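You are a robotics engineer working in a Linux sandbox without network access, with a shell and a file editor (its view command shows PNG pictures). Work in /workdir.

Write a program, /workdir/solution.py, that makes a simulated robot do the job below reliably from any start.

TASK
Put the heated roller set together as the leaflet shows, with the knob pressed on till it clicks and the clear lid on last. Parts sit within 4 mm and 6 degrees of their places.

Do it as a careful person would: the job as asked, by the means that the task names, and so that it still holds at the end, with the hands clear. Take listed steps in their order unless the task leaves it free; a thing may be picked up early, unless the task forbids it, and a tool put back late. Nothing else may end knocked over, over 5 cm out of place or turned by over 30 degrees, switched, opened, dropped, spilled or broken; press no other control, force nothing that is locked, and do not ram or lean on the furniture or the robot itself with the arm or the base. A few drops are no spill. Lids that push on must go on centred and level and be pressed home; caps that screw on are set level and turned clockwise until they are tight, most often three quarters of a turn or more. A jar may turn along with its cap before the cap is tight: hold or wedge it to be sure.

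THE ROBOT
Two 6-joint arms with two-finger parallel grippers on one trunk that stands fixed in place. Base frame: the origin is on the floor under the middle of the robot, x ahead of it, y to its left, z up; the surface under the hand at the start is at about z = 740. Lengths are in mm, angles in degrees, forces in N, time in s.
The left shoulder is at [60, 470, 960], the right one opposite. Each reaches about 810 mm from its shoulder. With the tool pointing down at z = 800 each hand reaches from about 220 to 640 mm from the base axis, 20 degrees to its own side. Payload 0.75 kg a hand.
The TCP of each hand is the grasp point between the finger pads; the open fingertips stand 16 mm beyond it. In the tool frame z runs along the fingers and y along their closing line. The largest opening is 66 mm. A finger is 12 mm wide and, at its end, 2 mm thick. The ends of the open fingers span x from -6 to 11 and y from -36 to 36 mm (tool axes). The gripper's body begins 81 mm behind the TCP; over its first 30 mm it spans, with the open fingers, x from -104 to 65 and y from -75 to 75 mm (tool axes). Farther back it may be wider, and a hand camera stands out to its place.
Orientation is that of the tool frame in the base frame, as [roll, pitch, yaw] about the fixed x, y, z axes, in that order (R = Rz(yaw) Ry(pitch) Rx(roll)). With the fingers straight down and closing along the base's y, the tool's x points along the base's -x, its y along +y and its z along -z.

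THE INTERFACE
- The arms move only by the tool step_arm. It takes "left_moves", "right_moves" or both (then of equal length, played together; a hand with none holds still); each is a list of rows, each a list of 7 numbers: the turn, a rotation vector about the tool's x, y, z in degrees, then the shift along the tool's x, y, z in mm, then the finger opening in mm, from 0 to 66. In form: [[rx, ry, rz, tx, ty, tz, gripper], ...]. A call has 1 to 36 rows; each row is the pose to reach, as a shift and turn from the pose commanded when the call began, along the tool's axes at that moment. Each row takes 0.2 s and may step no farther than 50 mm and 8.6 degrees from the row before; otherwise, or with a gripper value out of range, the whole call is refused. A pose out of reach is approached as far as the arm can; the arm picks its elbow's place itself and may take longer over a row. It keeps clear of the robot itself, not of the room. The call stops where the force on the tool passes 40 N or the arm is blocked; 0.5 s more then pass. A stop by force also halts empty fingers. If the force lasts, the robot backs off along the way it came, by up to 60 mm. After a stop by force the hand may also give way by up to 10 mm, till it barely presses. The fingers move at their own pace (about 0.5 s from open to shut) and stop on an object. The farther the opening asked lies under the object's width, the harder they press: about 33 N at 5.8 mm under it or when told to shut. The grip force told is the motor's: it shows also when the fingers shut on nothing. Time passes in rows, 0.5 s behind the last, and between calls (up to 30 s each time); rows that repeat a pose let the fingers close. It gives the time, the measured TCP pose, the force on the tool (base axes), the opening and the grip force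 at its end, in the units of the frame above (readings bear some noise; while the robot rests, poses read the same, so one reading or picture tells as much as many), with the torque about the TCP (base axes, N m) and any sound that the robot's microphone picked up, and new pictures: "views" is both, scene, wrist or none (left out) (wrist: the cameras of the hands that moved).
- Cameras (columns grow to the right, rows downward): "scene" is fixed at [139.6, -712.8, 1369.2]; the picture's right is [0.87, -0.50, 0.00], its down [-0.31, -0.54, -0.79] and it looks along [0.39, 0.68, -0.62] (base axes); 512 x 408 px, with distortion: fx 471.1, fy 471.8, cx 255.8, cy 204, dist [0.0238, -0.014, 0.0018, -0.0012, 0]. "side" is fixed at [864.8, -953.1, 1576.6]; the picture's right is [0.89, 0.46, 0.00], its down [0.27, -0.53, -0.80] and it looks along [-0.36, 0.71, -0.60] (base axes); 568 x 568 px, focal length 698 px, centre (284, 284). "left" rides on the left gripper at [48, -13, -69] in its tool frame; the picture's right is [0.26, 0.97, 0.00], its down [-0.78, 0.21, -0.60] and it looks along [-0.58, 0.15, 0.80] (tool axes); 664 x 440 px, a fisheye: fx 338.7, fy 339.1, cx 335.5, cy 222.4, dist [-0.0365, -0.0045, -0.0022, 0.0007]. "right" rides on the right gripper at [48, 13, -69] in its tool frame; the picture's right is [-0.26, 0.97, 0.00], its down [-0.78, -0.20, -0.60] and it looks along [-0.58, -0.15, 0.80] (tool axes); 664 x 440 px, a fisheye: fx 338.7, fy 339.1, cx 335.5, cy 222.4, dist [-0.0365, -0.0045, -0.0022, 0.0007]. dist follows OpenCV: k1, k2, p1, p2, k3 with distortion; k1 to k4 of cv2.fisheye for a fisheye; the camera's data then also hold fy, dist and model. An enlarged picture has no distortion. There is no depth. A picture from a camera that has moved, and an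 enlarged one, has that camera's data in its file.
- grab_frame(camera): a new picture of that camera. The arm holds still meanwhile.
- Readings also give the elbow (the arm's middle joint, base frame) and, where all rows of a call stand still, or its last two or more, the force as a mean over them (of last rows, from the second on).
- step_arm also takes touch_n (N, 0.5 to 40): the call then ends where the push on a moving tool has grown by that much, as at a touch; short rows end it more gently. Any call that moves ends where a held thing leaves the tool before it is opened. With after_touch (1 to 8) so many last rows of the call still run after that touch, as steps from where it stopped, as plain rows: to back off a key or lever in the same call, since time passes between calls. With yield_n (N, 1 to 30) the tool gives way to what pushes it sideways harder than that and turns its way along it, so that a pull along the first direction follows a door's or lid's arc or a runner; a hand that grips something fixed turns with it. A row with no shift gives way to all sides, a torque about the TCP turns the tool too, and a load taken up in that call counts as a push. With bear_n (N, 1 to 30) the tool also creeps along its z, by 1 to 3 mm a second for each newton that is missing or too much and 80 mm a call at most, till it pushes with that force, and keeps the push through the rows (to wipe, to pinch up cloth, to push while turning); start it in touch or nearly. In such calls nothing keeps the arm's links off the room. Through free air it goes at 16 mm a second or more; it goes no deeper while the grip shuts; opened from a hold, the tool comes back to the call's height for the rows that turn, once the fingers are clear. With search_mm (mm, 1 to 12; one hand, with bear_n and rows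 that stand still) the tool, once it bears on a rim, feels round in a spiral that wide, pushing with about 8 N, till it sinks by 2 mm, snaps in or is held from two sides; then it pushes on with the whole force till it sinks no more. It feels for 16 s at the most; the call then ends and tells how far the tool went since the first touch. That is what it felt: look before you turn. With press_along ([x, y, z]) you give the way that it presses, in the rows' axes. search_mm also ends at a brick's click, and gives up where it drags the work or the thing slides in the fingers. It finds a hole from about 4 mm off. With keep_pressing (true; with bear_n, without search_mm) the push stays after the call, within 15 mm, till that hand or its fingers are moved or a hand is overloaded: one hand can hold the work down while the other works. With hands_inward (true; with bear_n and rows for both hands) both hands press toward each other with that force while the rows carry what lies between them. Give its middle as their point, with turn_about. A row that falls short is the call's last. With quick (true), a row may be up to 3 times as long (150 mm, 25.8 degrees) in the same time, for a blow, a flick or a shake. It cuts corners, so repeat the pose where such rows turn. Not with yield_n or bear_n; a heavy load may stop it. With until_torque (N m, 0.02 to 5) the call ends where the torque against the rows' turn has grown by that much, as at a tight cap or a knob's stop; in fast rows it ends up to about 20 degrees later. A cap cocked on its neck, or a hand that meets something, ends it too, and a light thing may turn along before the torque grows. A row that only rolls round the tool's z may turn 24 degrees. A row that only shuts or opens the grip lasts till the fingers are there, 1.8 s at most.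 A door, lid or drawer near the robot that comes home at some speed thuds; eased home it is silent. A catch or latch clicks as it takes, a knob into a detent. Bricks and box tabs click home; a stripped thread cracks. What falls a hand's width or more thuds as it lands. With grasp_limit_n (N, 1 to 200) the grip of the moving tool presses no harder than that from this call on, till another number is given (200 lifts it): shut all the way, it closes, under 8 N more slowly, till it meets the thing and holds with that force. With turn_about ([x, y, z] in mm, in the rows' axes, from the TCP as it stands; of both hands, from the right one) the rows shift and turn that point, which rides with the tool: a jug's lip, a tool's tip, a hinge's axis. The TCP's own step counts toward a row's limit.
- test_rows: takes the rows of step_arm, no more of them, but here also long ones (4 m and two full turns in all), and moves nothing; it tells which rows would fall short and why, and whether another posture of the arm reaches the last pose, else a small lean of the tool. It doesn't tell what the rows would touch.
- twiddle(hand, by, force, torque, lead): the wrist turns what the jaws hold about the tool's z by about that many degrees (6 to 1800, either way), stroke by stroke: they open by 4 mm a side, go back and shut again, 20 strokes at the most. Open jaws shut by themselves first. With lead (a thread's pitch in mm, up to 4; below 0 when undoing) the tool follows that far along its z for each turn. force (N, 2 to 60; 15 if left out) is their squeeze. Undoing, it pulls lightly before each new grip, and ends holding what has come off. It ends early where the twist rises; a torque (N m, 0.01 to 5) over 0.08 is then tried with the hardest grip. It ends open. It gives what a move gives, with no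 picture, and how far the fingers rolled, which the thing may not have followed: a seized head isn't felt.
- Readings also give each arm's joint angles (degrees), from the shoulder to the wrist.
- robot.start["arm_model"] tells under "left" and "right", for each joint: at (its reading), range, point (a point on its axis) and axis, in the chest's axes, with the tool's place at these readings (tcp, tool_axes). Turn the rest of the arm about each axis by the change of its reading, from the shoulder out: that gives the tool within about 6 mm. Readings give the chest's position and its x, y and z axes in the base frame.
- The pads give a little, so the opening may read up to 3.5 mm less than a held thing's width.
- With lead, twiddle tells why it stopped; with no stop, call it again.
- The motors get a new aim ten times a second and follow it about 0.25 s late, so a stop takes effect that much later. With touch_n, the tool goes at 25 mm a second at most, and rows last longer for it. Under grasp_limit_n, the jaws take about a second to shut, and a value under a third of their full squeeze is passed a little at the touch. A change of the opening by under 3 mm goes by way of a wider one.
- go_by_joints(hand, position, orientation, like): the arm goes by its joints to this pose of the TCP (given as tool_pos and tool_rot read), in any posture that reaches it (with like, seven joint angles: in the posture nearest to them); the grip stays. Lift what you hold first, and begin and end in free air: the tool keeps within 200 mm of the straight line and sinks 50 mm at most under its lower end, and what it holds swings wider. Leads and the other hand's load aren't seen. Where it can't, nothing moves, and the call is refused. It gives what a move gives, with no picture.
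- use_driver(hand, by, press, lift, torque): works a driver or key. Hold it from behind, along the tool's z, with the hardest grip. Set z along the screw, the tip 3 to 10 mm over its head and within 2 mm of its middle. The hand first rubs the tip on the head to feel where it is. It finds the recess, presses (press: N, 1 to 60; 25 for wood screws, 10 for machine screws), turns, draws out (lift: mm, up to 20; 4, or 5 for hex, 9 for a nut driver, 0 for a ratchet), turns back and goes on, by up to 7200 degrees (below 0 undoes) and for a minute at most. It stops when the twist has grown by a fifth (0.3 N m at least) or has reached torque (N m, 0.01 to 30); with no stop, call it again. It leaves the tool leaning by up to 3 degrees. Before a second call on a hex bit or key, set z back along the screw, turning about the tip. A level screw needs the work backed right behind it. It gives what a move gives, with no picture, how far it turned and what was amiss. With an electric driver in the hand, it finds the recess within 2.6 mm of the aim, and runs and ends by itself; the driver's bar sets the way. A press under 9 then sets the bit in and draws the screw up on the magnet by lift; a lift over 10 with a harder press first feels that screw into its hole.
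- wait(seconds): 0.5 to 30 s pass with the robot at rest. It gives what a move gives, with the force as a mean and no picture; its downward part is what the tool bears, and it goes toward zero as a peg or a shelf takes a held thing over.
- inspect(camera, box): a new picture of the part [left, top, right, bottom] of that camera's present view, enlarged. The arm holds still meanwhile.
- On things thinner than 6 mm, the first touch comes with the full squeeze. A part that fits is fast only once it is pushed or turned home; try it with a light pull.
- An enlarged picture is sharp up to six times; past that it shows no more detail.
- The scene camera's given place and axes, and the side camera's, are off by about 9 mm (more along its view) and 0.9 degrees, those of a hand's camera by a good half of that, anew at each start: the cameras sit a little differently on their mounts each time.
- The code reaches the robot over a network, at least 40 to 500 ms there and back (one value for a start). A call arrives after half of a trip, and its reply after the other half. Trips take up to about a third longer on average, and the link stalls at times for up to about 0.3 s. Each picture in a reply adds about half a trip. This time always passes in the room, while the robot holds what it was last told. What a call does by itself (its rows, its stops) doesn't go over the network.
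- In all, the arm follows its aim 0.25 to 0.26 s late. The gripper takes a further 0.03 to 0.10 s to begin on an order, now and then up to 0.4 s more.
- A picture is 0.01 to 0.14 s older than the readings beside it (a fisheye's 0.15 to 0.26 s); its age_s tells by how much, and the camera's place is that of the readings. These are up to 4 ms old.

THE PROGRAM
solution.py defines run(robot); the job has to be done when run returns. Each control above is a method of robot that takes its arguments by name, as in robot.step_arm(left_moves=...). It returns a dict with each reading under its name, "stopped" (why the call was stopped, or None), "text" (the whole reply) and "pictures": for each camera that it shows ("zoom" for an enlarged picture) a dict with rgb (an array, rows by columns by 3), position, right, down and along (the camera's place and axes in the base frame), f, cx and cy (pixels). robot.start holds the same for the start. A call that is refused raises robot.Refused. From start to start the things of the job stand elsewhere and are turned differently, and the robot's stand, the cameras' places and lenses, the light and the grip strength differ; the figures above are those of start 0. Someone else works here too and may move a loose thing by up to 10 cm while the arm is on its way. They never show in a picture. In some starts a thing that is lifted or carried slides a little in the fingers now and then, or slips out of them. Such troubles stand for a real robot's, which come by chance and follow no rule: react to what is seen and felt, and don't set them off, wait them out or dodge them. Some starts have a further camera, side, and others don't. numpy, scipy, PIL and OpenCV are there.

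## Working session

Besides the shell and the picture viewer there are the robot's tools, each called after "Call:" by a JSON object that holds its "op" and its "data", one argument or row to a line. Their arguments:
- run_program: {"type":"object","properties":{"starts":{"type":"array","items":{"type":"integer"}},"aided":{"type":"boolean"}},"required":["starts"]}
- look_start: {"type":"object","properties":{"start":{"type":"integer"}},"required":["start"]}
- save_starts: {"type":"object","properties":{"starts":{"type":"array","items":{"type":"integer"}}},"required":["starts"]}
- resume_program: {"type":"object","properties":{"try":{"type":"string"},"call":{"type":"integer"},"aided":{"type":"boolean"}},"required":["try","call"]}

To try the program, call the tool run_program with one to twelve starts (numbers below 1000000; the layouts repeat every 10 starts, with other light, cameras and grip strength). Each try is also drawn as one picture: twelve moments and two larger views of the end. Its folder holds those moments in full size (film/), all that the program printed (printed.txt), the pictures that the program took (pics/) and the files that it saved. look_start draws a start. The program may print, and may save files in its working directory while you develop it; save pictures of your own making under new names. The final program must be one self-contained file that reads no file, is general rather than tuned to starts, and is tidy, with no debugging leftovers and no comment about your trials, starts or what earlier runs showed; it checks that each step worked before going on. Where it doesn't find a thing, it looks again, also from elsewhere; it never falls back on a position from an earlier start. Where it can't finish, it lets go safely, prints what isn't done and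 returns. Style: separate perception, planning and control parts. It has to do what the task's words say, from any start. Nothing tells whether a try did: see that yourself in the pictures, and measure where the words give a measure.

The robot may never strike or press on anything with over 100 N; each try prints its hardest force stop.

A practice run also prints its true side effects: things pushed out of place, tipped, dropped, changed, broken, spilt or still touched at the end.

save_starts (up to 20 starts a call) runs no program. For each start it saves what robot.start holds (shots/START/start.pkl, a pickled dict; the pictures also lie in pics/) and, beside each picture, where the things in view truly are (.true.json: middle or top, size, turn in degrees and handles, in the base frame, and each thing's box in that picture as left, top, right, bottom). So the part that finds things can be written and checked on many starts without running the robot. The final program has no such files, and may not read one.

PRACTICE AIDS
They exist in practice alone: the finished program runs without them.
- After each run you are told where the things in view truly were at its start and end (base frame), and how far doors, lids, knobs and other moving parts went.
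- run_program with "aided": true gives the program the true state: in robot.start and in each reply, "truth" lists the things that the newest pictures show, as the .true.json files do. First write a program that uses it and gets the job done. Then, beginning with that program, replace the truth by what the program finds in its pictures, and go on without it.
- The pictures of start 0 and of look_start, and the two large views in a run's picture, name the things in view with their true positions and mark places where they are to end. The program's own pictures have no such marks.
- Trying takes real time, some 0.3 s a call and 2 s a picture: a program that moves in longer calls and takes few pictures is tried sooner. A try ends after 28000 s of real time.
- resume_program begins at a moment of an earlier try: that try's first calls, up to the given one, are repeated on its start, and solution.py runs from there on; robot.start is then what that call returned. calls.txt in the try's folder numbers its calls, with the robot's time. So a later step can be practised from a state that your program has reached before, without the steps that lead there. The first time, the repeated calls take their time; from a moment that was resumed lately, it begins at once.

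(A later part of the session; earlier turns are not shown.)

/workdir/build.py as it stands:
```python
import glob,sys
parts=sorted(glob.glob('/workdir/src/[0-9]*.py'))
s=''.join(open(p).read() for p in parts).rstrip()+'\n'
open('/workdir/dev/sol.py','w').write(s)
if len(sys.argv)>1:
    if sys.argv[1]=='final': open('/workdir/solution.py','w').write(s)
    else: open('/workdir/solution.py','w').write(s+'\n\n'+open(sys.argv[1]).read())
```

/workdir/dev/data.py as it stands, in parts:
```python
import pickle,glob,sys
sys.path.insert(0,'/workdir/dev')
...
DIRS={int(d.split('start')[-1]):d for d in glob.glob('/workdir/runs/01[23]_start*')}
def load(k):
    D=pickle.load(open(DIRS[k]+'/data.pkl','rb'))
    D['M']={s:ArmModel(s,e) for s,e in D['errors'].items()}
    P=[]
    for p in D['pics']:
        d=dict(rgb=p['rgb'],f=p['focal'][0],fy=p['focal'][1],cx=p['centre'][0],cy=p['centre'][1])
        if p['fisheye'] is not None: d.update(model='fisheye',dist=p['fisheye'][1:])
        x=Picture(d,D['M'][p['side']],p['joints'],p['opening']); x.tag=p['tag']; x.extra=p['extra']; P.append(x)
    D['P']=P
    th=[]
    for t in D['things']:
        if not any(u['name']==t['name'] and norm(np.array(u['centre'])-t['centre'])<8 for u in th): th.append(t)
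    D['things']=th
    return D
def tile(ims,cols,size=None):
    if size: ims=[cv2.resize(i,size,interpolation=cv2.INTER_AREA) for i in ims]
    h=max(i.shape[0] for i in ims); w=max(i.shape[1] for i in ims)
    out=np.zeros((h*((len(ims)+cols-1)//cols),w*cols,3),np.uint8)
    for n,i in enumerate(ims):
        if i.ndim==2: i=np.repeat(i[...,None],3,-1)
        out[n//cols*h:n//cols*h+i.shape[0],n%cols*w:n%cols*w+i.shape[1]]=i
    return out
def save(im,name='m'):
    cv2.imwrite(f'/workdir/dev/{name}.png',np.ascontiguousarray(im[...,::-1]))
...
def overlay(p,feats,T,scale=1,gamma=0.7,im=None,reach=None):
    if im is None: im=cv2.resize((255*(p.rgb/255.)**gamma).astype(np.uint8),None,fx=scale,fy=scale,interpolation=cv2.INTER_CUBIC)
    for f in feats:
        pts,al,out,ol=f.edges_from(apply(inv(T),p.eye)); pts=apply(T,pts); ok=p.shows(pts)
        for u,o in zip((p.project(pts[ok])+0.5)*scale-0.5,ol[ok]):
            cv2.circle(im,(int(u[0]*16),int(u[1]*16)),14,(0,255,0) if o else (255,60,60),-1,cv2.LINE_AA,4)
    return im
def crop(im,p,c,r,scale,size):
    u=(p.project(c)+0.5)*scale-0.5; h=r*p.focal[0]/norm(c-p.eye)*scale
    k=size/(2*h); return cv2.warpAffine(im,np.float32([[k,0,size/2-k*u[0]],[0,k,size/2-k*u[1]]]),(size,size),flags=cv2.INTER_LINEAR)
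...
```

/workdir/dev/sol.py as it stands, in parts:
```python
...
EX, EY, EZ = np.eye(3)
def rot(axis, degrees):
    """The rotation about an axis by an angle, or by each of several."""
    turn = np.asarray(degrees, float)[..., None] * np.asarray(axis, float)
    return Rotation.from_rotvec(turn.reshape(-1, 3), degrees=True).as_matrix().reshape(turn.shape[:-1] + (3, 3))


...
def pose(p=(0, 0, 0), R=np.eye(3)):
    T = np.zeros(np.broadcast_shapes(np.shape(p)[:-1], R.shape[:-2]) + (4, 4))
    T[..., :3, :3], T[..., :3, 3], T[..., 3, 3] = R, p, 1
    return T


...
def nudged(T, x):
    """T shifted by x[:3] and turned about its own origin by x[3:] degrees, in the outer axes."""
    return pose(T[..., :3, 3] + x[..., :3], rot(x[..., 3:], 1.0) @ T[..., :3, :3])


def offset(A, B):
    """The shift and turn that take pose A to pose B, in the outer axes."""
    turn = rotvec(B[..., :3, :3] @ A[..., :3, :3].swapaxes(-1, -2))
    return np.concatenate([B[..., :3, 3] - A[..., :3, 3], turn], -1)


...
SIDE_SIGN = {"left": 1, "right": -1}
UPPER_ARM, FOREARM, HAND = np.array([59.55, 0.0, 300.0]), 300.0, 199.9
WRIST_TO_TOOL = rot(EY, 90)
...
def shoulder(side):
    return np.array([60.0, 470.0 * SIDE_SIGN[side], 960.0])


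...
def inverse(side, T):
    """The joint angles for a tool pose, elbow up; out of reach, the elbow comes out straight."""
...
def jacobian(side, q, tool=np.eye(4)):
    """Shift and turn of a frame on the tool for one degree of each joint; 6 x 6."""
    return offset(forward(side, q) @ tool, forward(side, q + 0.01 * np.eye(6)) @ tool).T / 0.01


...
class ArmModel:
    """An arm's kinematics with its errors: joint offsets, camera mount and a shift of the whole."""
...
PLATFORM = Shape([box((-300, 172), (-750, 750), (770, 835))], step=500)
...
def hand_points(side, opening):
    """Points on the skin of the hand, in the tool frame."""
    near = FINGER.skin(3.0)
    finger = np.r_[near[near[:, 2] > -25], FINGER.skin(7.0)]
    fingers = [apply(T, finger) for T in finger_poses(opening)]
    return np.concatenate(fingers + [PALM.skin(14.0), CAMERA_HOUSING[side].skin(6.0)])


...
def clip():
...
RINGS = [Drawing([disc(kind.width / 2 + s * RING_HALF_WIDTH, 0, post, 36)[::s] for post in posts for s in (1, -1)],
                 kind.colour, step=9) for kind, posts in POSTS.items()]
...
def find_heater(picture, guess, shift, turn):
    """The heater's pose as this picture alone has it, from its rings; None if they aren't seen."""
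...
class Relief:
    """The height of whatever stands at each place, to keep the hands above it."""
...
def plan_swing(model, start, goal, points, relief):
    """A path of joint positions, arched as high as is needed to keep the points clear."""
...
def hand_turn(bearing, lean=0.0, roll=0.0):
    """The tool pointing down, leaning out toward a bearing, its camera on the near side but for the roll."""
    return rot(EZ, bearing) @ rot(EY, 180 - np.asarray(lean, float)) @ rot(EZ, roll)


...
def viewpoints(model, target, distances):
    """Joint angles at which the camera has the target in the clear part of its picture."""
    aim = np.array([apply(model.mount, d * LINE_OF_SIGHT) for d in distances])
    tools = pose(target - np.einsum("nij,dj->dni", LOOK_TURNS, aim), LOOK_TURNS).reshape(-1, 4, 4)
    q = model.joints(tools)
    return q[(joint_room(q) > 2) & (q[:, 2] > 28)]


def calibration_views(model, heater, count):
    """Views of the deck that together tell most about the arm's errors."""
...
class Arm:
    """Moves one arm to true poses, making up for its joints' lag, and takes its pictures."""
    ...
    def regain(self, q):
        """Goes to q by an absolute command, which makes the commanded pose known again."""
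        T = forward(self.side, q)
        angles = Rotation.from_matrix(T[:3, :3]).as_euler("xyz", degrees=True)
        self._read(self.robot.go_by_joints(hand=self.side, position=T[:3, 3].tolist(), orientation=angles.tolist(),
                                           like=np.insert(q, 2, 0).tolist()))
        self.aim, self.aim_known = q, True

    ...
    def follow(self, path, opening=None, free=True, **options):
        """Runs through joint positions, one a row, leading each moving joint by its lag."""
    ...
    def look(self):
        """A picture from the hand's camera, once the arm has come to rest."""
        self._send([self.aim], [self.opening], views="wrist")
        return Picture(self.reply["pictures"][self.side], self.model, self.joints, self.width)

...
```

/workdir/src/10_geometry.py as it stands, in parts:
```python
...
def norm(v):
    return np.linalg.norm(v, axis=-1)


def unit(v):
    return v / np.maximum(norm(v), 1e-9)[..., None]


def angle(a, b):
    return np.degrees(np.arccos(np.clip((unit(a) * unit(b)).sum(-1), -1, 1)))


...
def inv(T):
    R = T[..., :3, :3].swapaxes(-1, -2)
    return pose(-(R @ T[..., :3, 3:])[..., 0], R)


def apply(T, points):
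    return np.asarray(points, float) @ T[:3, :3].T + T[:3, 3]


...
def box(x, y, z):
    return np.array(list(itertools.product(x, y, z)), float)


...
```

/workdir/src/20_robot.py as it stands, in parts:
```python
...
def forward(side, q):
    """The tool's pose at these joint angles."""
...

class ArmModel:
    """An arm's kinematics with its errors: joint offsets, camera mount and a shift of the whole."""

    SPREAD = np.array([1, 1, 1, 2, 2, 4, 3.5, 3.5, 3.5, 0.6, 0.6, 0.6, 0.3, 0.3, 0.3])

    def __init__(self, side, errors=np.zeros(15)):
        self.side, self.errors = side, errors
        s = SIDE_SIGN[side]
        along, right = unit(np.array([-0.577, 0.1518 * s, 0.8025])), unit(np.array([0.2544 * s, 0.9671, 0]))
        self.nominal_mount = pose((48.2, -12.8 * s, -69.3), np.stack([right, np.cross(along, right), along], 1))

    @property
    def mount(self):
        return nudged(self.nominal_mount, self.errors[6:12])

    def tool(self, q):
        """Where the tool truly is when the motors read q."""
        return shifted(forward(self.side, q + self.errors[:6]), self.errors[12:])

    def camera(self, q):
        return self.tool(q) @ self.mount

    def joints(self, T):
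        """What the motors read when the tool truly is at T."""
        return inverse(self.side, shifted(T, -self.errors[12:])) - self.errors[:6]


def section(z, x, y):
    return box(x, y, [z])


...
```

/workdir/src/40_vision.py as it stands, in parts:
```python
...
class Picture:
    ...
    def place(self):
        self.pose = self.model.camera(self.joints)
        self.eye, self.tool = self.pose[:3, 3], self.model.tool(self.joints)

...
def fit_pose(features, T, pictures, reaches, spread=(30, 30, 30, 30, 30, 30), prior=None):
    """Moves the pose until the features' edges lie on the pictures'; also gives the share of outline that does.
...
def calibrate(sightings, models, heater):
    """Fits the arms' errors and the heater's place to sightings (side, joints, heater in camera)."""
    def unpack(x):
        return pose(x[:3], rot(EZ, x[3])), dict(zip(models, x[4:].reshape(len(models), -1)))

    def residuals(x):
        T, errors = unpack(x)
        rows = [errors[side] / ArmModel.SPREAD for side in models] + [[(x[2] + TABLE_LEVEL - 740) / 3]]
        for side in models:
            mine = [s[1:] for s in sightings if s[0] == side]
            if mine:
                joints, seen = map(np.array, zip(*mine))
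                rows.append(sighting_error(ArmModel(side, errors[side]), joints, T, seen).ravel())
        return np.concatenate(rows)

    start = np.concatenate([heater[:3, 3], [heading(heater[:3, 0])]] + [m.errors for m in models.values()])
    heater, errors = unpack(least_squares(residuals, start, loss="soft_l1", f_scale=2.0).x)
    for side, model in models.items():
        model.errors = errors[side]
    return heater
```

```bash
cd /workdir/dev; cat > k1.py <<'EOF'
from data import *
import sol
def fk(side,q,e):
    # e: 6 joint offsets, 6 mount, 3 shift, 3 base tilt(x,y,z), 3 links, 3 flex
    m=-SIDE_SIGN[side]
    q=q+e[:6]
    if np.any(e[21:24]):
        load=np.array([jacobian(side,x)[2] for x in q])/np.array([12.,10,6,3,3,3]); q=q+load*np.array([0,e[21],e[22],0,e[23],0])
    R=rot(e[15:18],1.0)@rot(EZ,m*q[:,0])@rot(EY,q[:,1])
    p=shoulder(side)+e[12:15]+R@(UPPER_ARM+[0,0,e[18]])
    R=R@rot(EY,q[:,2]-90); p=p+(FOREARM+e[19])*R[...,0]
    R=R@rot(EX,m*q[:,3])@rot(EY,q[:,4])@rot(EX,m*q[:,5])
    return pose(p+(HAND+e[20])*R[...,0],R@WRIST_TO_TOOL)@nudged(ArmModel(side).nominal_mount,e[6:12])
def cal(D,spread):
    S=D['S']
    def un(x): return pose(x[:3],rot(EZ,x[3])),x[4:].reshape(2,-1)
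    def err(x):
        T,E=un(x); out=[]
        for s,e in zip(SIDE_SIGN,E):
            q,seen=map(np.array,zip(*[a[1:] for a in S if a[0]==s]))
            out.append(offset(T,fk(s,q,e*spread)@seen))
        return np.concatenate(out)
    def res(x): return np.r_[(err(x)/[.4,.4,.4,.1,.1,.07]).ravel(),x[4:],(x[2]-793)/3]
    r=least_squares(res,np.r_[D['H'][:3,3],0,np.zeros(48)],loss='soft_l1',f_scale=2)
    return r.cost,err(r.x),un(r.x)[0],un(r.x)[1]*spread
base=np.r_[ArmModel.SPREAD,np.zeros(9)]
V={'base':base.copy()}
for n,(sl,v) in dict(shift=(slice(12,15),5),tilt=(slice(15,17),0.6),links=(slice(18,20),3),flex=(slice(21,24),0.7)).items():
    V[n]=base.copy(); V[n][sl]=v
if __name__=='__main__':
  for k in sorted(DIRS,key=lambda k:k%10):
    D=pickle.load(open(DIRS[k]+'/data.pkl','rb'))
    for n,sp in V.items():
        c,E,T,e=cal(D,sp)
        print(k,n,'%.0f'%c,E.std(0),T[:3,3],e[:,sp!=base].ravel())
EOF
OMP_NUM_THREADS=1 python3 k1.py
```

```text
0 base 35 [0.2  0.24 0.4  0.09 0.12 0.05] [561.49  68.04 792.82] []
0 shift 31 [0.19 0.23 0.4  0.08 0.12 0.04] [561.19  67.83 792.73] [ 0.45  1.38  0.4  -0.45 -1.38  0.36]
0 tilt 18 [0.19 0.23 0.24 0.06 0.05 0.04] [561.95  68.06 792.1 ] [ 0.14  0.12 -0.05  0.64]
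0 links 32 [0.22 0.22 0.41 0.08 0.12 0.04] [559.99  68.   793.13] [-0.45 -0.91 -0.2  -1.31]
0 flex 33 [0.17 0.23 0.36 0.08 0.12 0.05] [561.13  68.11 793.29] [-0.11  0.17  0.03 -0.16  0.39 -0.08]
11 base 45 [0.14 0.25 0.26 0.13 0.13 0.04] [564.4   67.57 792.28] []
11 shift 40 [0.13 0.18 0.24 0.11 0.15 0.04] [563.75  66.84 792.69] [ 0.51  1.48  1.2  -0.51 -1.48 -0.34]
11 tilt 29 [0.15 0.21 0.11 0.1  0.09 0.04] [565.06  67.68 791.55] [-0.09  0.07 -0.18  0.68]
11 links 41 [0.14 0.24 0.23 0.11 0.14 0.04] [562.49  68.08 792.75] [-0.84 -1.24 -0.52 -0.64]
11 flex 42 [0.13 0.22 0.25 0.12 0.13 0.04] [564.05  67.93 792.78] [-0.2   0.29  0.18 -0.16 -0.29  0.05]
2 base 92 [0.27 0.35 0.48 0.19 0.15 0.1 ] [564.11  68.39 794.34] []
2 shift 54 [0.25 0.24 0.44 0.09 0.18 0.07] [562.11  67.83 793.35] [ 0.29  5.07 -0.34 -0.29 -5.07 -0.64]
2 tilt 25 [0.18 0.24 0.12 0.08 0.08 0.07] [565.85  69.06 793.3 ] [-0.08  0.76  0.23  0.59]
2 links 59 [0.28 0.24 0.49 0.1  0.18 0.06] [558.56  63.21 795.91] [-0.67 -1.49 -3.07 -5.08]
2 flex 82 [0.29 0.39 0.48 0.16 0.16 0.08] [563.25  68.61 795.96] [-0.55  0.55 -0.58 -0.27 -0.06  0.28]
13 base 36 [0.24 0.32 0.19 0.08 0.13 0.05] [564.86  65.22 792.39] []
13 shift 35 [0.24 0.31 0.19 0.08 0.13 0.05] [565.43  62.58 792.78] [ 2.58 -0.5  -0.04 -2.58  0.5   0.66]
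13 tilt 31 [0.21 0.25 0.16 0.08 0.11 0.05] [564.68  65.34 792.42] [-0.02  0.21 -0.13 -0.2 ]
13 links 34 [0.25 0.33 0.13 0.08 0.13 0.05] [565.49  62.68 792.19] [ 0.95  1.24 -0.69 -0.62]
13 flex 34 [0.19 0.3  0.23 0.08 0.12 0.05] [564.83  65.12 792.43] [ 0.04  0.09 -0.2   0.26  0.25  0.11]
14 base 31 [0.29 0.25 0.24 0.1  0.08 0.05] [566.9   69.94 791.66] []
14 shift 28 [0.25 0.27 0.23 0.09 0.09 0.04] [566.92  69.94 792.68] [-0.73 -0.89  1.93  0.73  0.89 -1.  ]
14 tilt 23 [0.24 0.16 0.15 0.08 0.07 0.04] [566.27  69.87 792.09] [ 0.09 -0.25 -0.08 -0.02]
14 links 28 [0.3  0.24 0.2  0.09 0.08 0.04] [567.79  70.21 791.77] [ 0.85 -0.05  0.18  0.89]
14 flex 29 [0.29 0.24 0.19 0.09 0.08 0.04] [566.65  70.32 791.86] [-0.22  0.43 -0.11  0.21 -0.07  0.01]
5 base 46 [0.29 0.21 0.3  0.11 0.16 0.05] [615.92  26.28 793.91] []
5 shift 43 [0.26 0.15 0.29 0.1  0.17 0.04] [615.66  24.88 793.19] [ 1.02  1.21  0.23 -1.02 -1.21 -0.75]
5 tilt 29 [0.28 0.15 0.16 0.07 0.13 0.04] [616.86  26.7  792.48] [ 0.3   0.37 -0.01  0.55]
5 links 42 [0.28 0.17 0.26 0.1  0.17 0.04] [614.63  23.43 793.94] [ 0.24  0.31 -1.22 -1.73]
5 flex 45 [0.28 0.16 0.3  0.11 0.16 0.05] [615.81  26.27 794.08] [-0.03 -0.06  0.16 -0.01  0.21 -0.05]
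6 base 58 [0.21 0.41 0.36 0.13 0.09 0.09] [571.98  70.54 793.6 ] []
6 shift 35 [0.15 0.32 0.28 0.09 0.11 0.06] [571.16  71.93 792.76] [-0.62  3.63 -0.11  0.62 -3.63  0.78]
6 tilt 32 [0.19 0.39 0.26 0.08 0.05 0.07] [573.21  70.84 792.81] [0.04 0.31 0.2  0.56]
6 links 35 [0.13 0.34 0.34 0.08 0.1  0.06] [568.56  67.2  793.95] [-0.57 -0.95 -1.91 -3.88]
6 flex 51 [0.32 0.35 0.29 0.12 0.1  0.07] [571.42  70.66 794.52] [-0.29  0.36 -0.22 -0.35 -0.09  0.31]
17 base 41 [0.21 0.17 0.4  0.11 0.17 0.03] [563.53  69.19 792.21] []
17 shift 41 [0.2  0.17 0.4  0.11 0.17 0.03] [563.39  68.46 792.62] [ 0.7   0.5   0.42 -0.7  -0.5   0.63]
17 tilt 19 [0.2  0.16 0.14 0.08 0.08 0.04] [563.84  69.   791.88] [ 0.04 -0.48  0.12  0.49]
17 links 40 [0.22 0.15 0.37 0.11 0.17 0.03] [562.79  68.34 792.25] [-0.02 -0.14 -0.75 -0.46]
17 flex 39 [0.21 0.16 0.38 0.11 0.17 0.03] [563.39  69.34 792.33] [ 0.01  0.15  0.07 -0.08 -0.53  0.18]
8 base 49 [0.38 0.46 0.27 0.1  0.07 0.12] [572.41  60.5  792.53] []
8 shift 47 [0.37 0.43 0.29 0.1  0.07 0.11] [572.21  59.35 792.69] [ 1.01  0.95  0.6  -1.01 -0.95  0.27]
8 tilt 48 [0.37 0.45 0.27 0.09 0.07 0.12] [572.31  60.45 792.6 ] [-0.04 -0.05 -0.07 -0.03]
8 links 47 [0.4  0.43 0.26 0.1  0.07 0.11] [571.37  60.9  792.53] [-0.89 -0.5  -0.13 -0.51]
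8 flex 48 [0.39 0.45 0.26 0.1  0.07 0.11] [572.32  60.38 792.62] [ 0.04  0.1  -0.14 -0.16 -0.1   0.03]
19 base 97 [0.36 0.92 0.48 0.15 0.16 0.12] [577.44  69.42 794.97] []
19 shift 78 [0.23 0.83 0.43 0.12 0.19 0.09] [577.    70.53 793.09] [ 0.43  3.42 -2.17 -0.43 -3.42  1.91]
19 tilt 65 [0.33 0.85 0.47 0.11 0.09 0.09] [578.48  70.08 793.77] [ 0.17  0.74 -0.06  0.47]
19 links 76 [0.25 0.79 0.38 0.12 0.19 0.09] [574.34  64.49 794.6 ] [-0.66  0.23 -2.12 -4.46]
19 flex 88 [0.53 0.8  0.39 0.14 0.17 0.1 ] [577.34  68.97 795.1 ] [-0.03 -0.01 -0.26 -0.5  -0.11  0.41]
```

```bash
cd /workdir/dev; cat > k2.py <<'EOF'
from k1 import *
import k1
def cal2(D,spread,bl):
    S=D['S']; data={}
    for s in SIDE_SIGN:
        q,seen=map(np.array,zip(*[a[1:] for a in S if a[0]==s]))
        prev=np.r_[[inverse(s,pose((280,420*SIDE_SIGN[s],1050),hand_turn(0)))],q[:-1]]
        data[s]=q,seen,np.clip((q-prev)/0.5,-1,1)
    def un(x): return pose(x[:3],rot(EZ,x[3])),x[4:].reshape(2,-1)
    def err(x):
        T,E=un(x)
        return np.concatenate([offset(T,fk(s,data[s][0]+data[s][2]*e[24:]*bl,e[:24]*spread)@data[s][1]) for s,e in zip(SIDE_SIGN,E)])
    def res(x): return np.r_[(err(x)/[.3,.3,.25,.08,.08,.05]).ravel(),x[4:],(x[2]-793)/3]
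    r=least_squares(res,np.r_[D['H'][:3,3],0,np.zeros(60)],loss='soft_l1',f_scale=2)
    return r.cost,err(r.x),un(r.x)[0],un(r.x)[1]*np.r_[spread,bl],data
t=V['tilt']; ts=t.copy(); ts[12:15]=3
for k in sorted(DIRS,key=lambda k:k%10):
    D=pickle.load(open(DIRS[k]+'/data.pkl','rb'))
    for n,sp,bl in (('tilt',t,np.zeros(6)),('t+shift',ts,np.zeros(6)),('t+b1',t,np.array([.2,0,0,0,0,0])),('t+ball',t,np.full(6,0.2))):
        c,E,T,e,data=cal2(D,sp,bl)
        print(k,n,'%.0f'%c,E.std(0),T[:3,3],e[:,24:][:,bl>0].ravel())
        if k==19 and n=='tilt': print(np.c_[E,np.concatenate([np.c_[data[s][0],data[s][2]] for s in data])].round(1))
EOF
OMP_NUM_THREADS=1 python3 k2.py
```

```text
0 tilt 29 [0.2  0.24 0.22 0.06 0.05 0.04] [561.96  68.01 792.1 ] []
0 t+shift 29 [0.19 0.25 0.21 0.06 0.05 0.04] [562.09  67.69 792.49] []
0 t+b1 26 [0.12 0.19 0.22 0.06 0.05 0.04] [561.95  68.12 792.23] [-0.03  0.02]
0 t+ball 21 [0.17 0.14 0.16 0.05 0.04 0.04] [562.01  67.79 792.06] [-0.04  0.01  0.02  0.01 -0.02  0.01  0.02  0.    0.01 -0.06  0.03  0.03]
11 tilt 39 [0.14 0.21 0.1  0.1  0.09 0.03] [565.01  67.69 791.56] []
11 t+shift 39 [0.14 0.21 0.1  0.1  0.09 0.03] [565.01  67.44 792.02] []
11 t+b1 37 [0.13 0.21 0.1  0.1  0.09 0.03] [565.    67.7  791.65] [-0.02  0.  ]
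11 t+ball 32 [0.15 0.16 0.11 0.06 0.09 0.03] [565.01  67.55 791.67] [-0.03  0.02  0.02 -0.06  0.01  0.06  0.01 -0.   -0.01  0.    0.02 -0.03]
2 tilt 38 [0.18 0.23 0.1  0.08 0.08 0.07] [565.82  69.08 793.2 ] []
2 t+shift 31 [0.17 0.2  0.1  0.06 0.07 0.06] [564.66  68.82 793.05] []
2 t+b1 37 [0.19 0.23 0.11 0.08 0.08 0.06] [565.74  69.09 793.31] [ 0.01 -0.02]
2 t+ball 32 [0.16 0.21 0.15 0.06 0.09 0.04] [565.46  69.2  793.78] [ 0.01  0.03  0.05  0.02  0.06 -0.03 -0.03 -0.02 -0.03 -0.03 -0.01  0.03]
13 tilt 45 [0.22 0.25 0.15 0.08 0.11 0.05] [564.64  65.37 792.48] []
13 t+shift 45 [0.22 0.24 0.15 0.08 0.11 0.05] [564.92  64.32 792.6 ] []
13 t+b1 44 [0.19 0.24 0.16 0.08 0.11 0.05] [564.61  65.37 792.52] [ 0.   -0.01]
13 t+ball 38 [0.15 0.18 0.19 0.08 0.11 0.03] [564.74  65.32 792.25] [ 0.    0.01  0.03  0.02  0.03 -0.07 -0.02 -0.02 -0.05 -0.04 -0.04  0.03]
14 tilt 33 [0.25 0.15 0.12 0.08 0.07 0.04] [566.27  69.8  792.1 ] []
14 t+shift 31 [0.23 0.16 0.11 0.08 0.07 0.04] [566.14  69.74 792.57] []
14 t+b1 32 [0.25 0.14 0.13 0.08 0.07 0.04] [566.21  69.83 792.23] [-0.02 -0.  ]
14 t+ball 31 [0.26 0.15 0.12 0.08 0.07 0.04] [566.21  69.84 792.21] [-0.02  0.   -0.   -0.01 -0.   -0.   -0.   -0.   -0.01  0.    0.   -0.01]
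5 tilt 42 [0.29 0.16 0.13 0.07 0.13 0.04] [616.84  26.75 792.52] []
5 t+shift 42 [0.28 0.16 0.14 0.07 0.13 0.04] [616.91  26.06 792.65] []
5 t+b1 42 [0.28 0.17 0.14 0.07 0.13 0.04] [616.8   26.69 792.58] [-0.   -0.02]
5 t+ball 38 [0.27 0.14 0.14 0.07 0.12 0.03] [617.1   26.69 792.08] [-0.01 -0.01  0.   -0.09  0.02  0.06 -0.02 -0.    0.   -0.07  0.   -0.  ]
6 tilt 49 [0.19 0.39 0.23 0.08 0.05 0.07] [573.22  70.95 792.61] []
6 t+shift 41 [0.17 0.35 0.19 0.08 0.05 0.06] [572.44  71.65 792.38] []
6 t+b1 46 [0.27 0.32 0.22 0.08 0.05 0.06] [573.33  70.98 792.51] [-0.01 -0.03]
6 t+ball 37 [0.28 0.18 0.15 0.06 0.06 0.06] [572.97  71.   792.94] [-0.02  0.01  0.01 -0.03  0.03 -0.05 -0.03  0.01  0.    0.08  0.03 -0.02]
17 tilt 28 [0.2  0.16 0.13 0.08 0.08 0.03] [563.82  69.03 791.86] []
17 t+shift 27 [0.21 0.14 0.13 0.08 0.08 0.03] [563.64  68.89 792.13] []
17 t+b1 28 [0.21 0.15 0.13 0.08 0.08 0.03] [563.81  68.99 791.86] [-0.   -0.01]
17 t+ball 24 [0.18 0.14 0.13 0.07 0.07 0.03] [563.92  68.87 791.7 ] [ 0.01 -0.    0.02  0.05  0.01 -0.03 -0.01 -0.01 -0.    0.    0.01 -0.  ]
8 tilt 75 [0.36 0.45 0.26 0.09 0.07 0.12] [572.25  60.51 792.56] []
8 t+shift 69 [0.31 0.42 0.28 0.09 0.07 0.11] [571.42  59.94 792.48] []
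8 t+b1 75 [0.34 0.46 0.27 0.09 0.07 0.12] [572.2   60.56 792.61] [0.01 0.  ]
8 t+ball 70 [0.33 0.43 0.25 0.08 0.07 0.12] [571.95  60.54 793.05] [ 0.01  0.01  0.03  0.03  0.03  0.07 -0.01 -0.   -0.01 -0.05 -0.01  0.03]
19 tilt 100 [0.32 0.85 0.45 0.11 0.1  0.09] [578.45  70.26 793.71] []
[[  -0.3    0.2   -0.2    0.1    0.1    0.    47.5   32.7   47.9   -0.   101.    47.5    1.     1.    -1.    -0.     1.     1. ]
 [   0.3    0.1    0.2    0.1    0.    -0.1   64.8   38.    56.6  -47.7   70.2 -163.7    1.     1.     1.    -1.    -1.    -1. ]
 [   0.4   -0.4   -0.2    0.     0.    -0.    32.1   53.7   30.3    3.8   87.6  -88.    -1.     1.    -1.     1.     1.     1. ]
 [  -0.3   -0.     0.1   -0.    -0.     0.2   57.9   10.4  106.8  -57.9   51.4  -28.     1.    -1.     1.    -1.    -1.     1. ]
 [  -0.    -0.3    0.2   -0.    -0.1    0.1   34.6    2.3  117.7   51.8   25.8   21.9   -1.    -1.     1.     1.    -1.     1. ]
 [   0.2   -0.3   -0.    -0.1    0.    -0.1   60.4   41.6   43.9  -25.5   96.3   28.9    1.     1.    -1.    -1.     1.     1. ]
 [  -0.4    0.5   -0.1    0.2    0.     0.1   20.9   41.2   65.6   49.7   65.1   60.8   -1.    -0.8    1.     1.    -1.     1. ]
 [   0.1    0.1    0.1   -0.1    0.2   -0.1   25.8   53.9   34.5   31.1   78.9  112.1    1.     1.    -1.    -1.     1.     1. ]
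 [   0.    -0.1    0.1    0.    -0.     0.1   30.6   45.4   39.9   18.5   64.6 -152.9    1.     1.    -1.     1.    -1.    -1. ]
 [   0.1    0.    -0.3   -0.1   -0.    -0.    47.6   49.2   45.1  -12.5   52.3 -128.     1.     1.     1.    -1.    -1.     1. ]
 [  -0.    -0.2   -0.2    0.    -0.1   -0.1   45.5   17.    97.7  -32.4   22.1  -78.9   -1.    -1.     1.    -1.    -1.     1. ]
 [  -0.5    1.5    0.3    0.1    0.1    0.    65.1   29.1   78.1  -50.7   60.7  -33.6    1.     1.    -1.    -1.     1.     1. ]
 [  -0.5   -1.    -1.6   -0.     0.2   -0.    29.9   37.9   70.7   51.2   55.7    5.9   -1.     1.    -1.     1.    -1.     1. ]
 [   0.6    2.7    0.6    0.4   -0.1    0.2   31.9   59.8   30.6   43.    66.8   82.5    1.     1.    -1.    -1.     1.     1. ]
 [   0.2   -0.2   -0.    -0.    -0.1   -0.1   66.5   31.9   73.4  -42.    41.2  150.4    1.    -1.     1.    -1.    -1.     1. ]]
19 t+shift 92 [0.28 0.83 0.39 0.11 0.1  0.08] [578.11  71.11 792.82] []
19 t+b1 98 [0.37 0.79 0.45 0.11 0.1  0.09] [578.53  70.34 793.66] [-0.   -0.02]
19 t+ball 74 [0.33 0.43 0.3  0.07 0.09 0.12] [578.44  69.99 793.68] [ 0.    0.    0.03  0.03  0.02 -0.08 -0.03 -0.02 -0.    0.09  0.13 -0.04]
```

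```bash
cd /workdir; python3 - <<'EOF'
s=open('src/20_robot.py').read()
a=s.index('class ArmModel:'); b=s.index('def section(')
s=s[:a]+'''class ArmModel:
    """An arm's kinematics with its errors: joint offsets, the camera's mount and the seat of the shoulder."""

    SPREAD = np.array([1, 1, 1, 2, 2, 4] + [4, 4, 4, 0.6, 0.6, 0.6] + [1.5, 1.5, 1.5, 0.6, 0.6, 0.01])

    def __init__(self, side, errors=np.zeros(18)):
        self.side = side
        self.correct(errors)

    def correct(self, errors):
        s, origin = SIDE_SIGN[self.side], pose(shoulder(self.side))
        along, right = unit(np.array([-0.577, 0.1518 * s, 0.8025])), unit(np.array([0.2544 * s, 0.9671, 0]))
        mount = pose((48.2, -12.8 * s, -69.3), np.stack([right, np.cross(along, right), along], 1))
        self.errors, self.mount, self.seat = errors, nudged(mount, errors[6:12]), nudged(origin, errors[12:]) @ inv(origin)

    def tool(self, q):
        """Where the tool truly is when the motors read q."""
        return self.seat @ forward(self.side, q + self.errors[:6])

    def camera(self, q):
        return self.tool(q) @ self.mount

    def joints(self, T):
        """What the motors read when the tool truly is at T."""
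        return inverse(self.side, inv(self.seat) @ T) - self.errors[:6]


'''+s[b:]
open('src/20_robot.py','w').write(s)
s=open('src/40_vision.py').read()
s=s.replace("model.errors = errors[side]","model.correct(errors[side])")
open('src/40_vision.py','w').write(s)
EOF
python3 build.py; cd dev; sed -i "s/D\['M'\]={s:ArmModel(s,e) for s,e in D\['errors'\].items()}/if os.path.exists(DIRS[k]+'\/cal.pkl') and new: D.update(pickle.load(open(DIRS[k]+'\/cal.pkl','rb')))\n    D['M']={s:ArmModel(s,np.r_[e,np.zeros(18-len(e))]) for s,e in D['errors'].items()}/; s/def load(k):/def load(k,new=True):/; s/import pickle,glob,sys/import pickle,glob,sys,os,time/" data.py
cat > k3.py <<'EOF'
from data import *
ims=[]
for k in sorted(DIRS,key=lambda k:k%10):
    D=load(k,False); S=[]; C=[p for p in D['P'] if p.tag=='cal']; sh=[]; Ts=[]
    for p in C:
        T,s=fit_pose(RINGS,D['H'],[p],(4,4,3,2,1.5,1.5)); S.append((p.model.side,p.joints,inv(p.pose)@T)); sh.append(s)
    H=calibrate(S,D['M'],D['H'])
    E=np.array([offset(H,D['M'][s].camera(q)@T) for s,q,T in S])
    print(k,H[:3,3],E.std(0),np.abs(E[:,:3]).max().round(2),np.round(min(sh),2),np.round(np.mean(sh),2))
    pickle.dump(dict(H=H,errors={s:m.errors for s,m in D['M'].items()},S=S),open(DIRS[k]+'/cal.pkl','wb'))
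    if k in (19,8):
        for i in np.argsort(-norm(E[:,:3]))[:3]:
            p=C[i]; p.place(); print(E[i]); ims.append(crop(overlay(p,RINGS,H,3),p,H[:3,3],140,3,520))
save(tile(ims,3))
EOF
OMP_NUM_THREADS=1 python3 k3.py
```

```text
0 [561.95  67.82 792.15] [0.2  0.25 0.25 0.06 0.06 0.04] 0.72 0.78 0.83
11 [564.66  67.4  791.72] [0.17 0.21 0.14 0.1  0.11 0.04] 0.51 0.79 0.85
2 [564.65  68.83 793.08] [0.18 0.21 0.13 0.08 0.08 0.06] 0.5 0.81 0.85
13 [564.9   65.16 792.24] [0.22 0.27 0.18 0.09 0.1  0.05] 0.77 0.8 0.85
14 [565.99  69.5  792.32] [0.25 0.16 0.17 0.07 0.06 0.05] 0.73 0.77 0.83
5 [616.88  26.36 792.47] [0.29 0.17 0.18 0.09 0.13 0.04] 0.64 0.77 0.84
6 [572.39  71.29 792.3 ] [0.16 0.37 0.21 0.08 0.05 0.06] 0.96 0.79 0.84
17 [563.42  69.05 791.9 ] [0.21 0.16 0.18 0.08 0.06 0.04] 0.5 0.81 0.85
8 [571.36  60.19 792.19] [0.33 0.44 0.3  0.11 0.07 0.11] 1.28 0.77 0.84
[ 0.64 -1.28  0.43 -0.09  0.09 -0.13]
[-0.41 -0.14  0.73 -0.   -0.04  0.14]
[-0.58  0.53 -0.09  0.23  0.01  0.03]
19 [578.03  70.75 792.86] [0.29 0.84 0.4  0.11 0.09 0.09] 2.78 0.78 0.84
[ 0.41  2.78  0.68  0.35 -0.07  0.19]
[-0.51 -0.88 -1.18 -0.09  0.21 -0.07]
[-0.38  1.33  0.11  0.09  0.07  0.07]
```

View /workdir/dev/m.png

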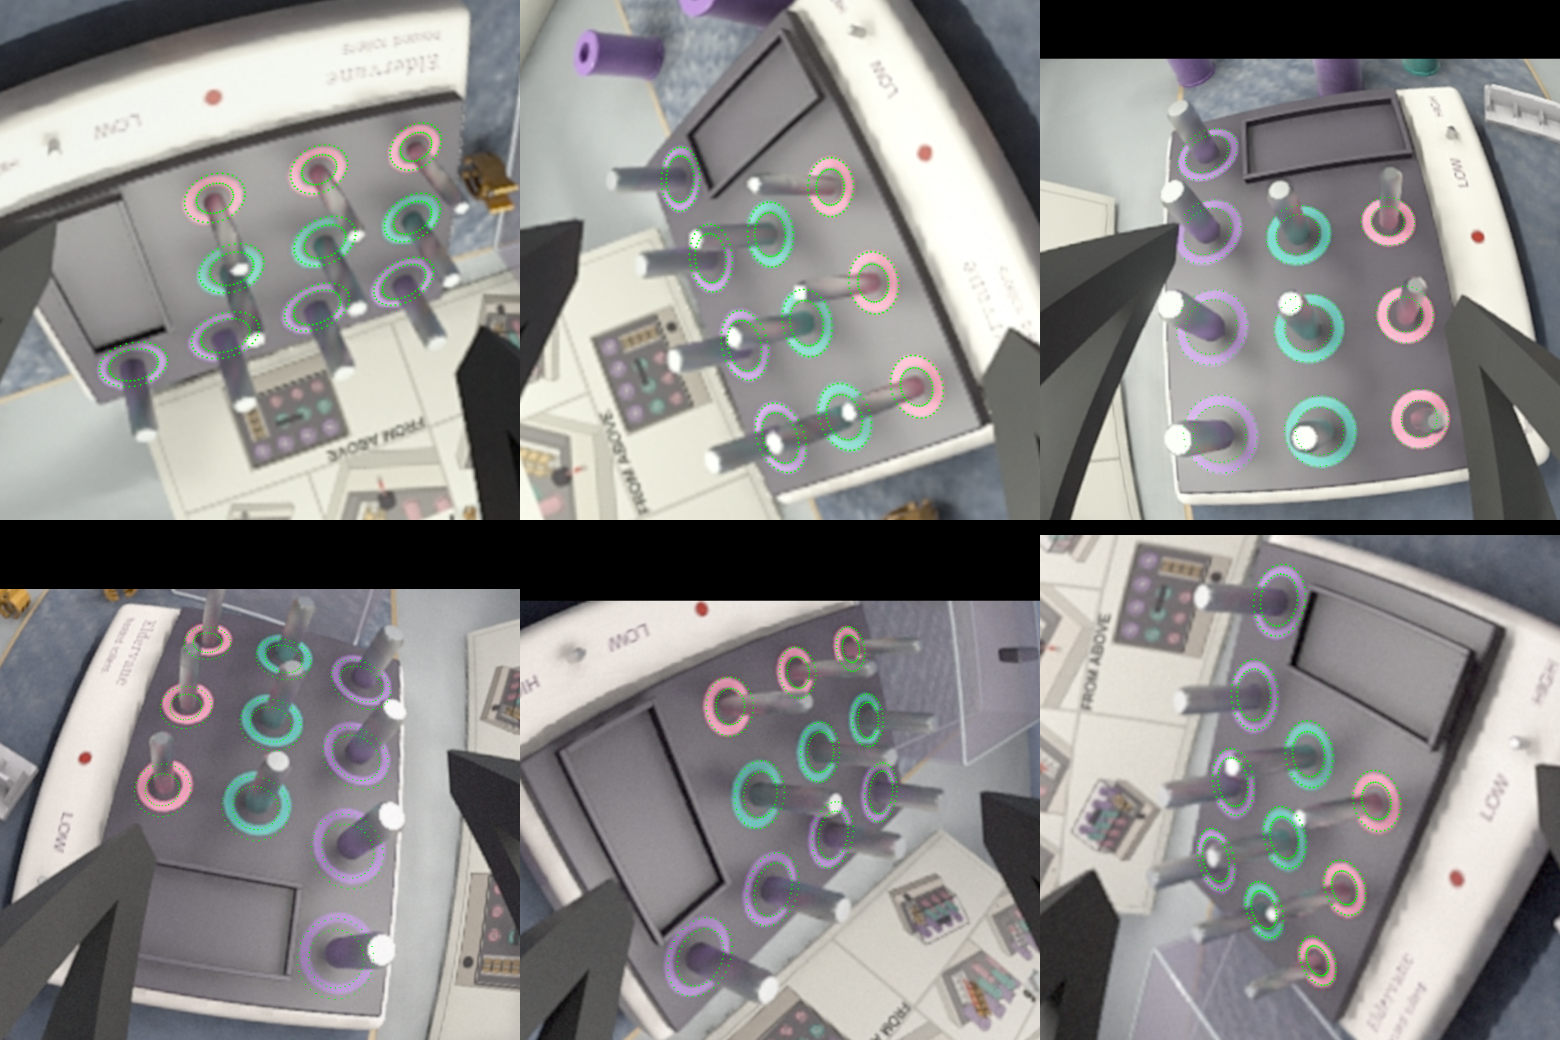

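```bash
cd /workdir; cat > dev/x4.py <<'EOF'
def run(robot):
    import pickle
    np.set_printoptions(suppress=True,precision=2,linewidth=200)
    A={s:Arm(robot,s) for s in SIDE_SIGN}; M={s:A[s].model for s in A}; log=[]
    rel=Relief([box((260,950),(-800,800),[860]),box((760,950),(-800,800),[1100])]+PLATFORM.pieces)
    def go(a,q):
        path=plan_swing(a.model,a.joints,q,hand_points(a.side,66),rel); a.came=path; a.follow(path)
    def park(a): go(a,inverse(a.side,pose((280,420*SIDE_SIGN[a.side],1050),hand_turn(0))))
    for a in A.values(): a.regain(a.joints)
    for a in A.values(): park(a)
    H=pose((560,60,793)); S=[]; rng=np.random.default_rng(0)
    def sight(a,turn,shift=50,tag='cal'):
        nonlocal H
        p=a.look()
        if tag=='cal': T=find_heater(p,H,shift,turn)
        else:
            T,sh=fit_pose(RINGS,H,[p],(5,4,3,2,1.5,1.5))
            if sh<0.5: T=None
        if T is None: print('none'); return
        log.append(dict(tag=tag,side=a.side,q=p.joints,seen=inv(p.pose)@T,came=a.came,aim=a.aim,age=a.reply['pictures'][a.side].get('age_s')))
        if tag=='cal': S.append((a.side,p.joints,inv(p.pose)@T)); H=calibrate(S,M,H)
    for s,a in A.items():
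        if s=='left': go(a,inverse(s,pose((400,100,1040),hand_turn(0)))); sight(a,30,120)
        C=calibration_views(a.model,H,7)
        for q in C: go(a,q); sight(a,6)
        robot.wait(seconds=3); sight(a,6,tag='wait')
        q=viewpoints(a.model,H[:3,3],(200,240,290)); cam,tools=a.model.camera(q),a.model.tool(q)
        q=q[(angle(cam[:,:3,3]-H[:3,3],EZ)<55)&(tools[:,2,3]>H[2,3]+115)&(apply(inv(H),tools[:,:3,3])[:,0]<40)&(np.abs(tools[:,1,3])<400)]
        for x in q[rng.choice(len(q),26,replace=False)]: go(a,x); sight(a,6,tag='rand')
        for x in (C[2],C[5]):
            for sg in (1,-1,1,-1):
                d=sg*np.array([2,1.5,2,4,4,6.]); go(a,x+d); a.came=np.linspace(x+d,x,6)[1:]; a.follow(a.came); sight(a,6,tag='rep%+d'%sg)
        park(a)
    pickle.dump(dict(log=log,H=H,errors={s:M[s].errors for s in M}),open('data.pkl','wb'))
EOF
python3 build.py dev/x4.py
```

```text
(no output)
```

Call:
{"op": "run_program", "data": {
  "starts": [19,8]
}}

```text
start 19: the program ran to its end; ended at 505 s after 204 calls; force stops 0; side effects: none; picture: runs/014_start19/film.png
truly, at the start (base frame, mm): large hair roller middle [430.0, -126.0, 779.0], turned -117.0 degrees; large hair roller middle [314.0, -259.0, 771.0], turned -6.0 degrees; large hair roller middle [587.0, -280.0, 779.0], turned 13.0 degrees; large hair roller middle [585.0, -221.0, 779.0], turned 13.0 degrees; medium hair roller middle [435.0, -352.0, 771.0], turned 146.0 degrees; medium hair roller middle [407.0, -51.0, 779.0], turned 96.0 degrees; medium hair roller middle [328.0, -358.0, 771.0], turned -67.0 degrees; small hair roller middle [323.0, -3.0, 771.0], turned -176.0 degrees; small hair roller middle [500.0, -296.0, 779.0], turned 151.0 degrees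; small hair roller middle [514.0, -112.0, 779.0], turned -6.0 degrees; clip rack middle [372.0, 63.0, 761.0], turned -110.0 degrees; claw clip middle [421.0, 242.0, 767.0], turned -146.0 degrees; claw clip middle [379.0, 360.0, 767.0], turned -172.0 degrees; claw clip middle [321.0, 391.0, 759.0], turned 100.0 degrees; claw clip middle [320.0, 221.0, 759.0], turned 171.0 degrees; clear heater lid middle [565.0, 356.0, 800.0], turned -99.0 degrees
truly, at the end (base frame, mm): large hair roller middle [430.0, -126.0, 779.0], turned -117.0 degrees; large hair roller middle [314.0, -259.0, 771.0], turned -6.0 degrees; large hair roller middle [587.0, -280.0, 779.0], turned 13.0 degrees; large hair roller middle [585.0, -221.0, 779.0], turned 13.0 degrees; medium hair roller middle [435.0, -352.0, 771.0], turned 146.0 degrees; medium hair roller middle [407.0, -51.0, 779.0], turned 96.0 degrees; medium hair roller middle [328.0, -358.0, 771.0], turned -67.0 degrees; small hair roller middle [323.0, -3.0, 771.0], turned -176.0 degrees; small hair roller middle [500.0, -296.0, 779.0], turned 151.0 degrees; small hair roller middle [514.0, -112.0, 779.0], turned -6.0 degrees; clip rack middle [372.0, 63.0, 761.0], turned -110.0 degrees; claw clip middle [421.0, 242.0, 767.0], turned -146.0 degrees; claw clip middle [379.0, 360.0, 767.0], turned -172.0 degrees; claw clip middle [321.0, 391.0, 759.0], turned 100.0 degrees; claw clip middle [320.0, 221.0, 759.0], turned 171.0 degrees; clear heater lid middle [565.0, 356.0, 800.0], turned -99.0 degrees

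start 8: the program ran to its end; ended at 735 s after 221 calls; force stops 0; side effects: none; picture: runs/014_start8/film.png
truly, at the start (base frame, mm): large hair roller middle [651.0, -162.0, 779.0], turned 70.0 degrees; large hair roller middle [410.0, -305.0, 779.0], turned 86.0 degrees; large hair roller middle [525.0, -99.0, 779.0], turned -67.0 degrees; large hair roller middle [422.0, -370.0, 771.0], turned -123.0 degrees; medium hair roller middle [452.0, -119.0, 779.0], turned -28.0 degrees; medium hair roller middle [469.0, -216.0, 779.0], turned 106.0 degrees; medium hair roller middle [564.0, -346.0, 771.0], turned 154.0 degrees; small hair roller middle [312.0, 74.0, 771.0], turned -79.0 degrees; small hair roller middle [573.0, -270.0, 779.0], turned -177.0 degrees; small hair roller middle [313.0, -209.0, 771.0], turned 135.0 degrees; clip rack middle [368.0, -52.0, 761.0], turned -109.0 degrees; claw clip middle [342.0, 434.0, 767.0], turned 15.0 degrees; claw clip middle [372.0, 52.0, 767.0], turned 5.0 degrees; claw clip middle [345.0, 286.0, 767.0], turned -70.0 degrees; claw clip middle [577.0, 228.0, 767.0], turned 178.0 degrees; clear heater lid middle [545.0, 338.0, 800.0], turned 0.0 degrees
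truly, at the end (base frame, mm): large hair roller middle [651.0, -162.0, 779.0], turned 70.0 degrees; large hair roller middle [410.0, -305.0, 779.0], turned 86.0 degrees; large hair roller middle [525.0, -99.0, 779.0], turned -67.0 degrees; large hair roller middle [422.0, -370.0, 771.0], turned -123.0 degrees; medium hair roller middle [452.0, -119.0, 779.0], turned -28.0 degrees; medium hair roller middle [469.0, -216.0, 779.0], turned 106.0 degrees; medium hair roller middle [564.0, -346.0, 771.0], turned 154.0 degrees; small hair roller middle [312.0, 74.0, 771.0], turned -79.0 degrees; small hair roller middle [573.0, -270.0, 779.0], turned -177.0 degrees; small hair roller middle [313.0, -209.0, 771.0], turned 135.0 degrees; clip rack middle [368.0, -52.0, 761.0], turned -109.0 degrees; claw clip middle [342.0, 434.0, 767.0], turned 15.0 degrees; claw clip middle [372.0, 52.0, 767.0], turned 5.0 degrees; claw clip middle [345.0, 286.0, 767.0], turned -70.0 degrees; claw clip middle [577.0, 228.0, 767.0], turned 178.0 degrees; clear heater lid middle [545.0, 338.0, 800.0], turned 0.0 degrees
```

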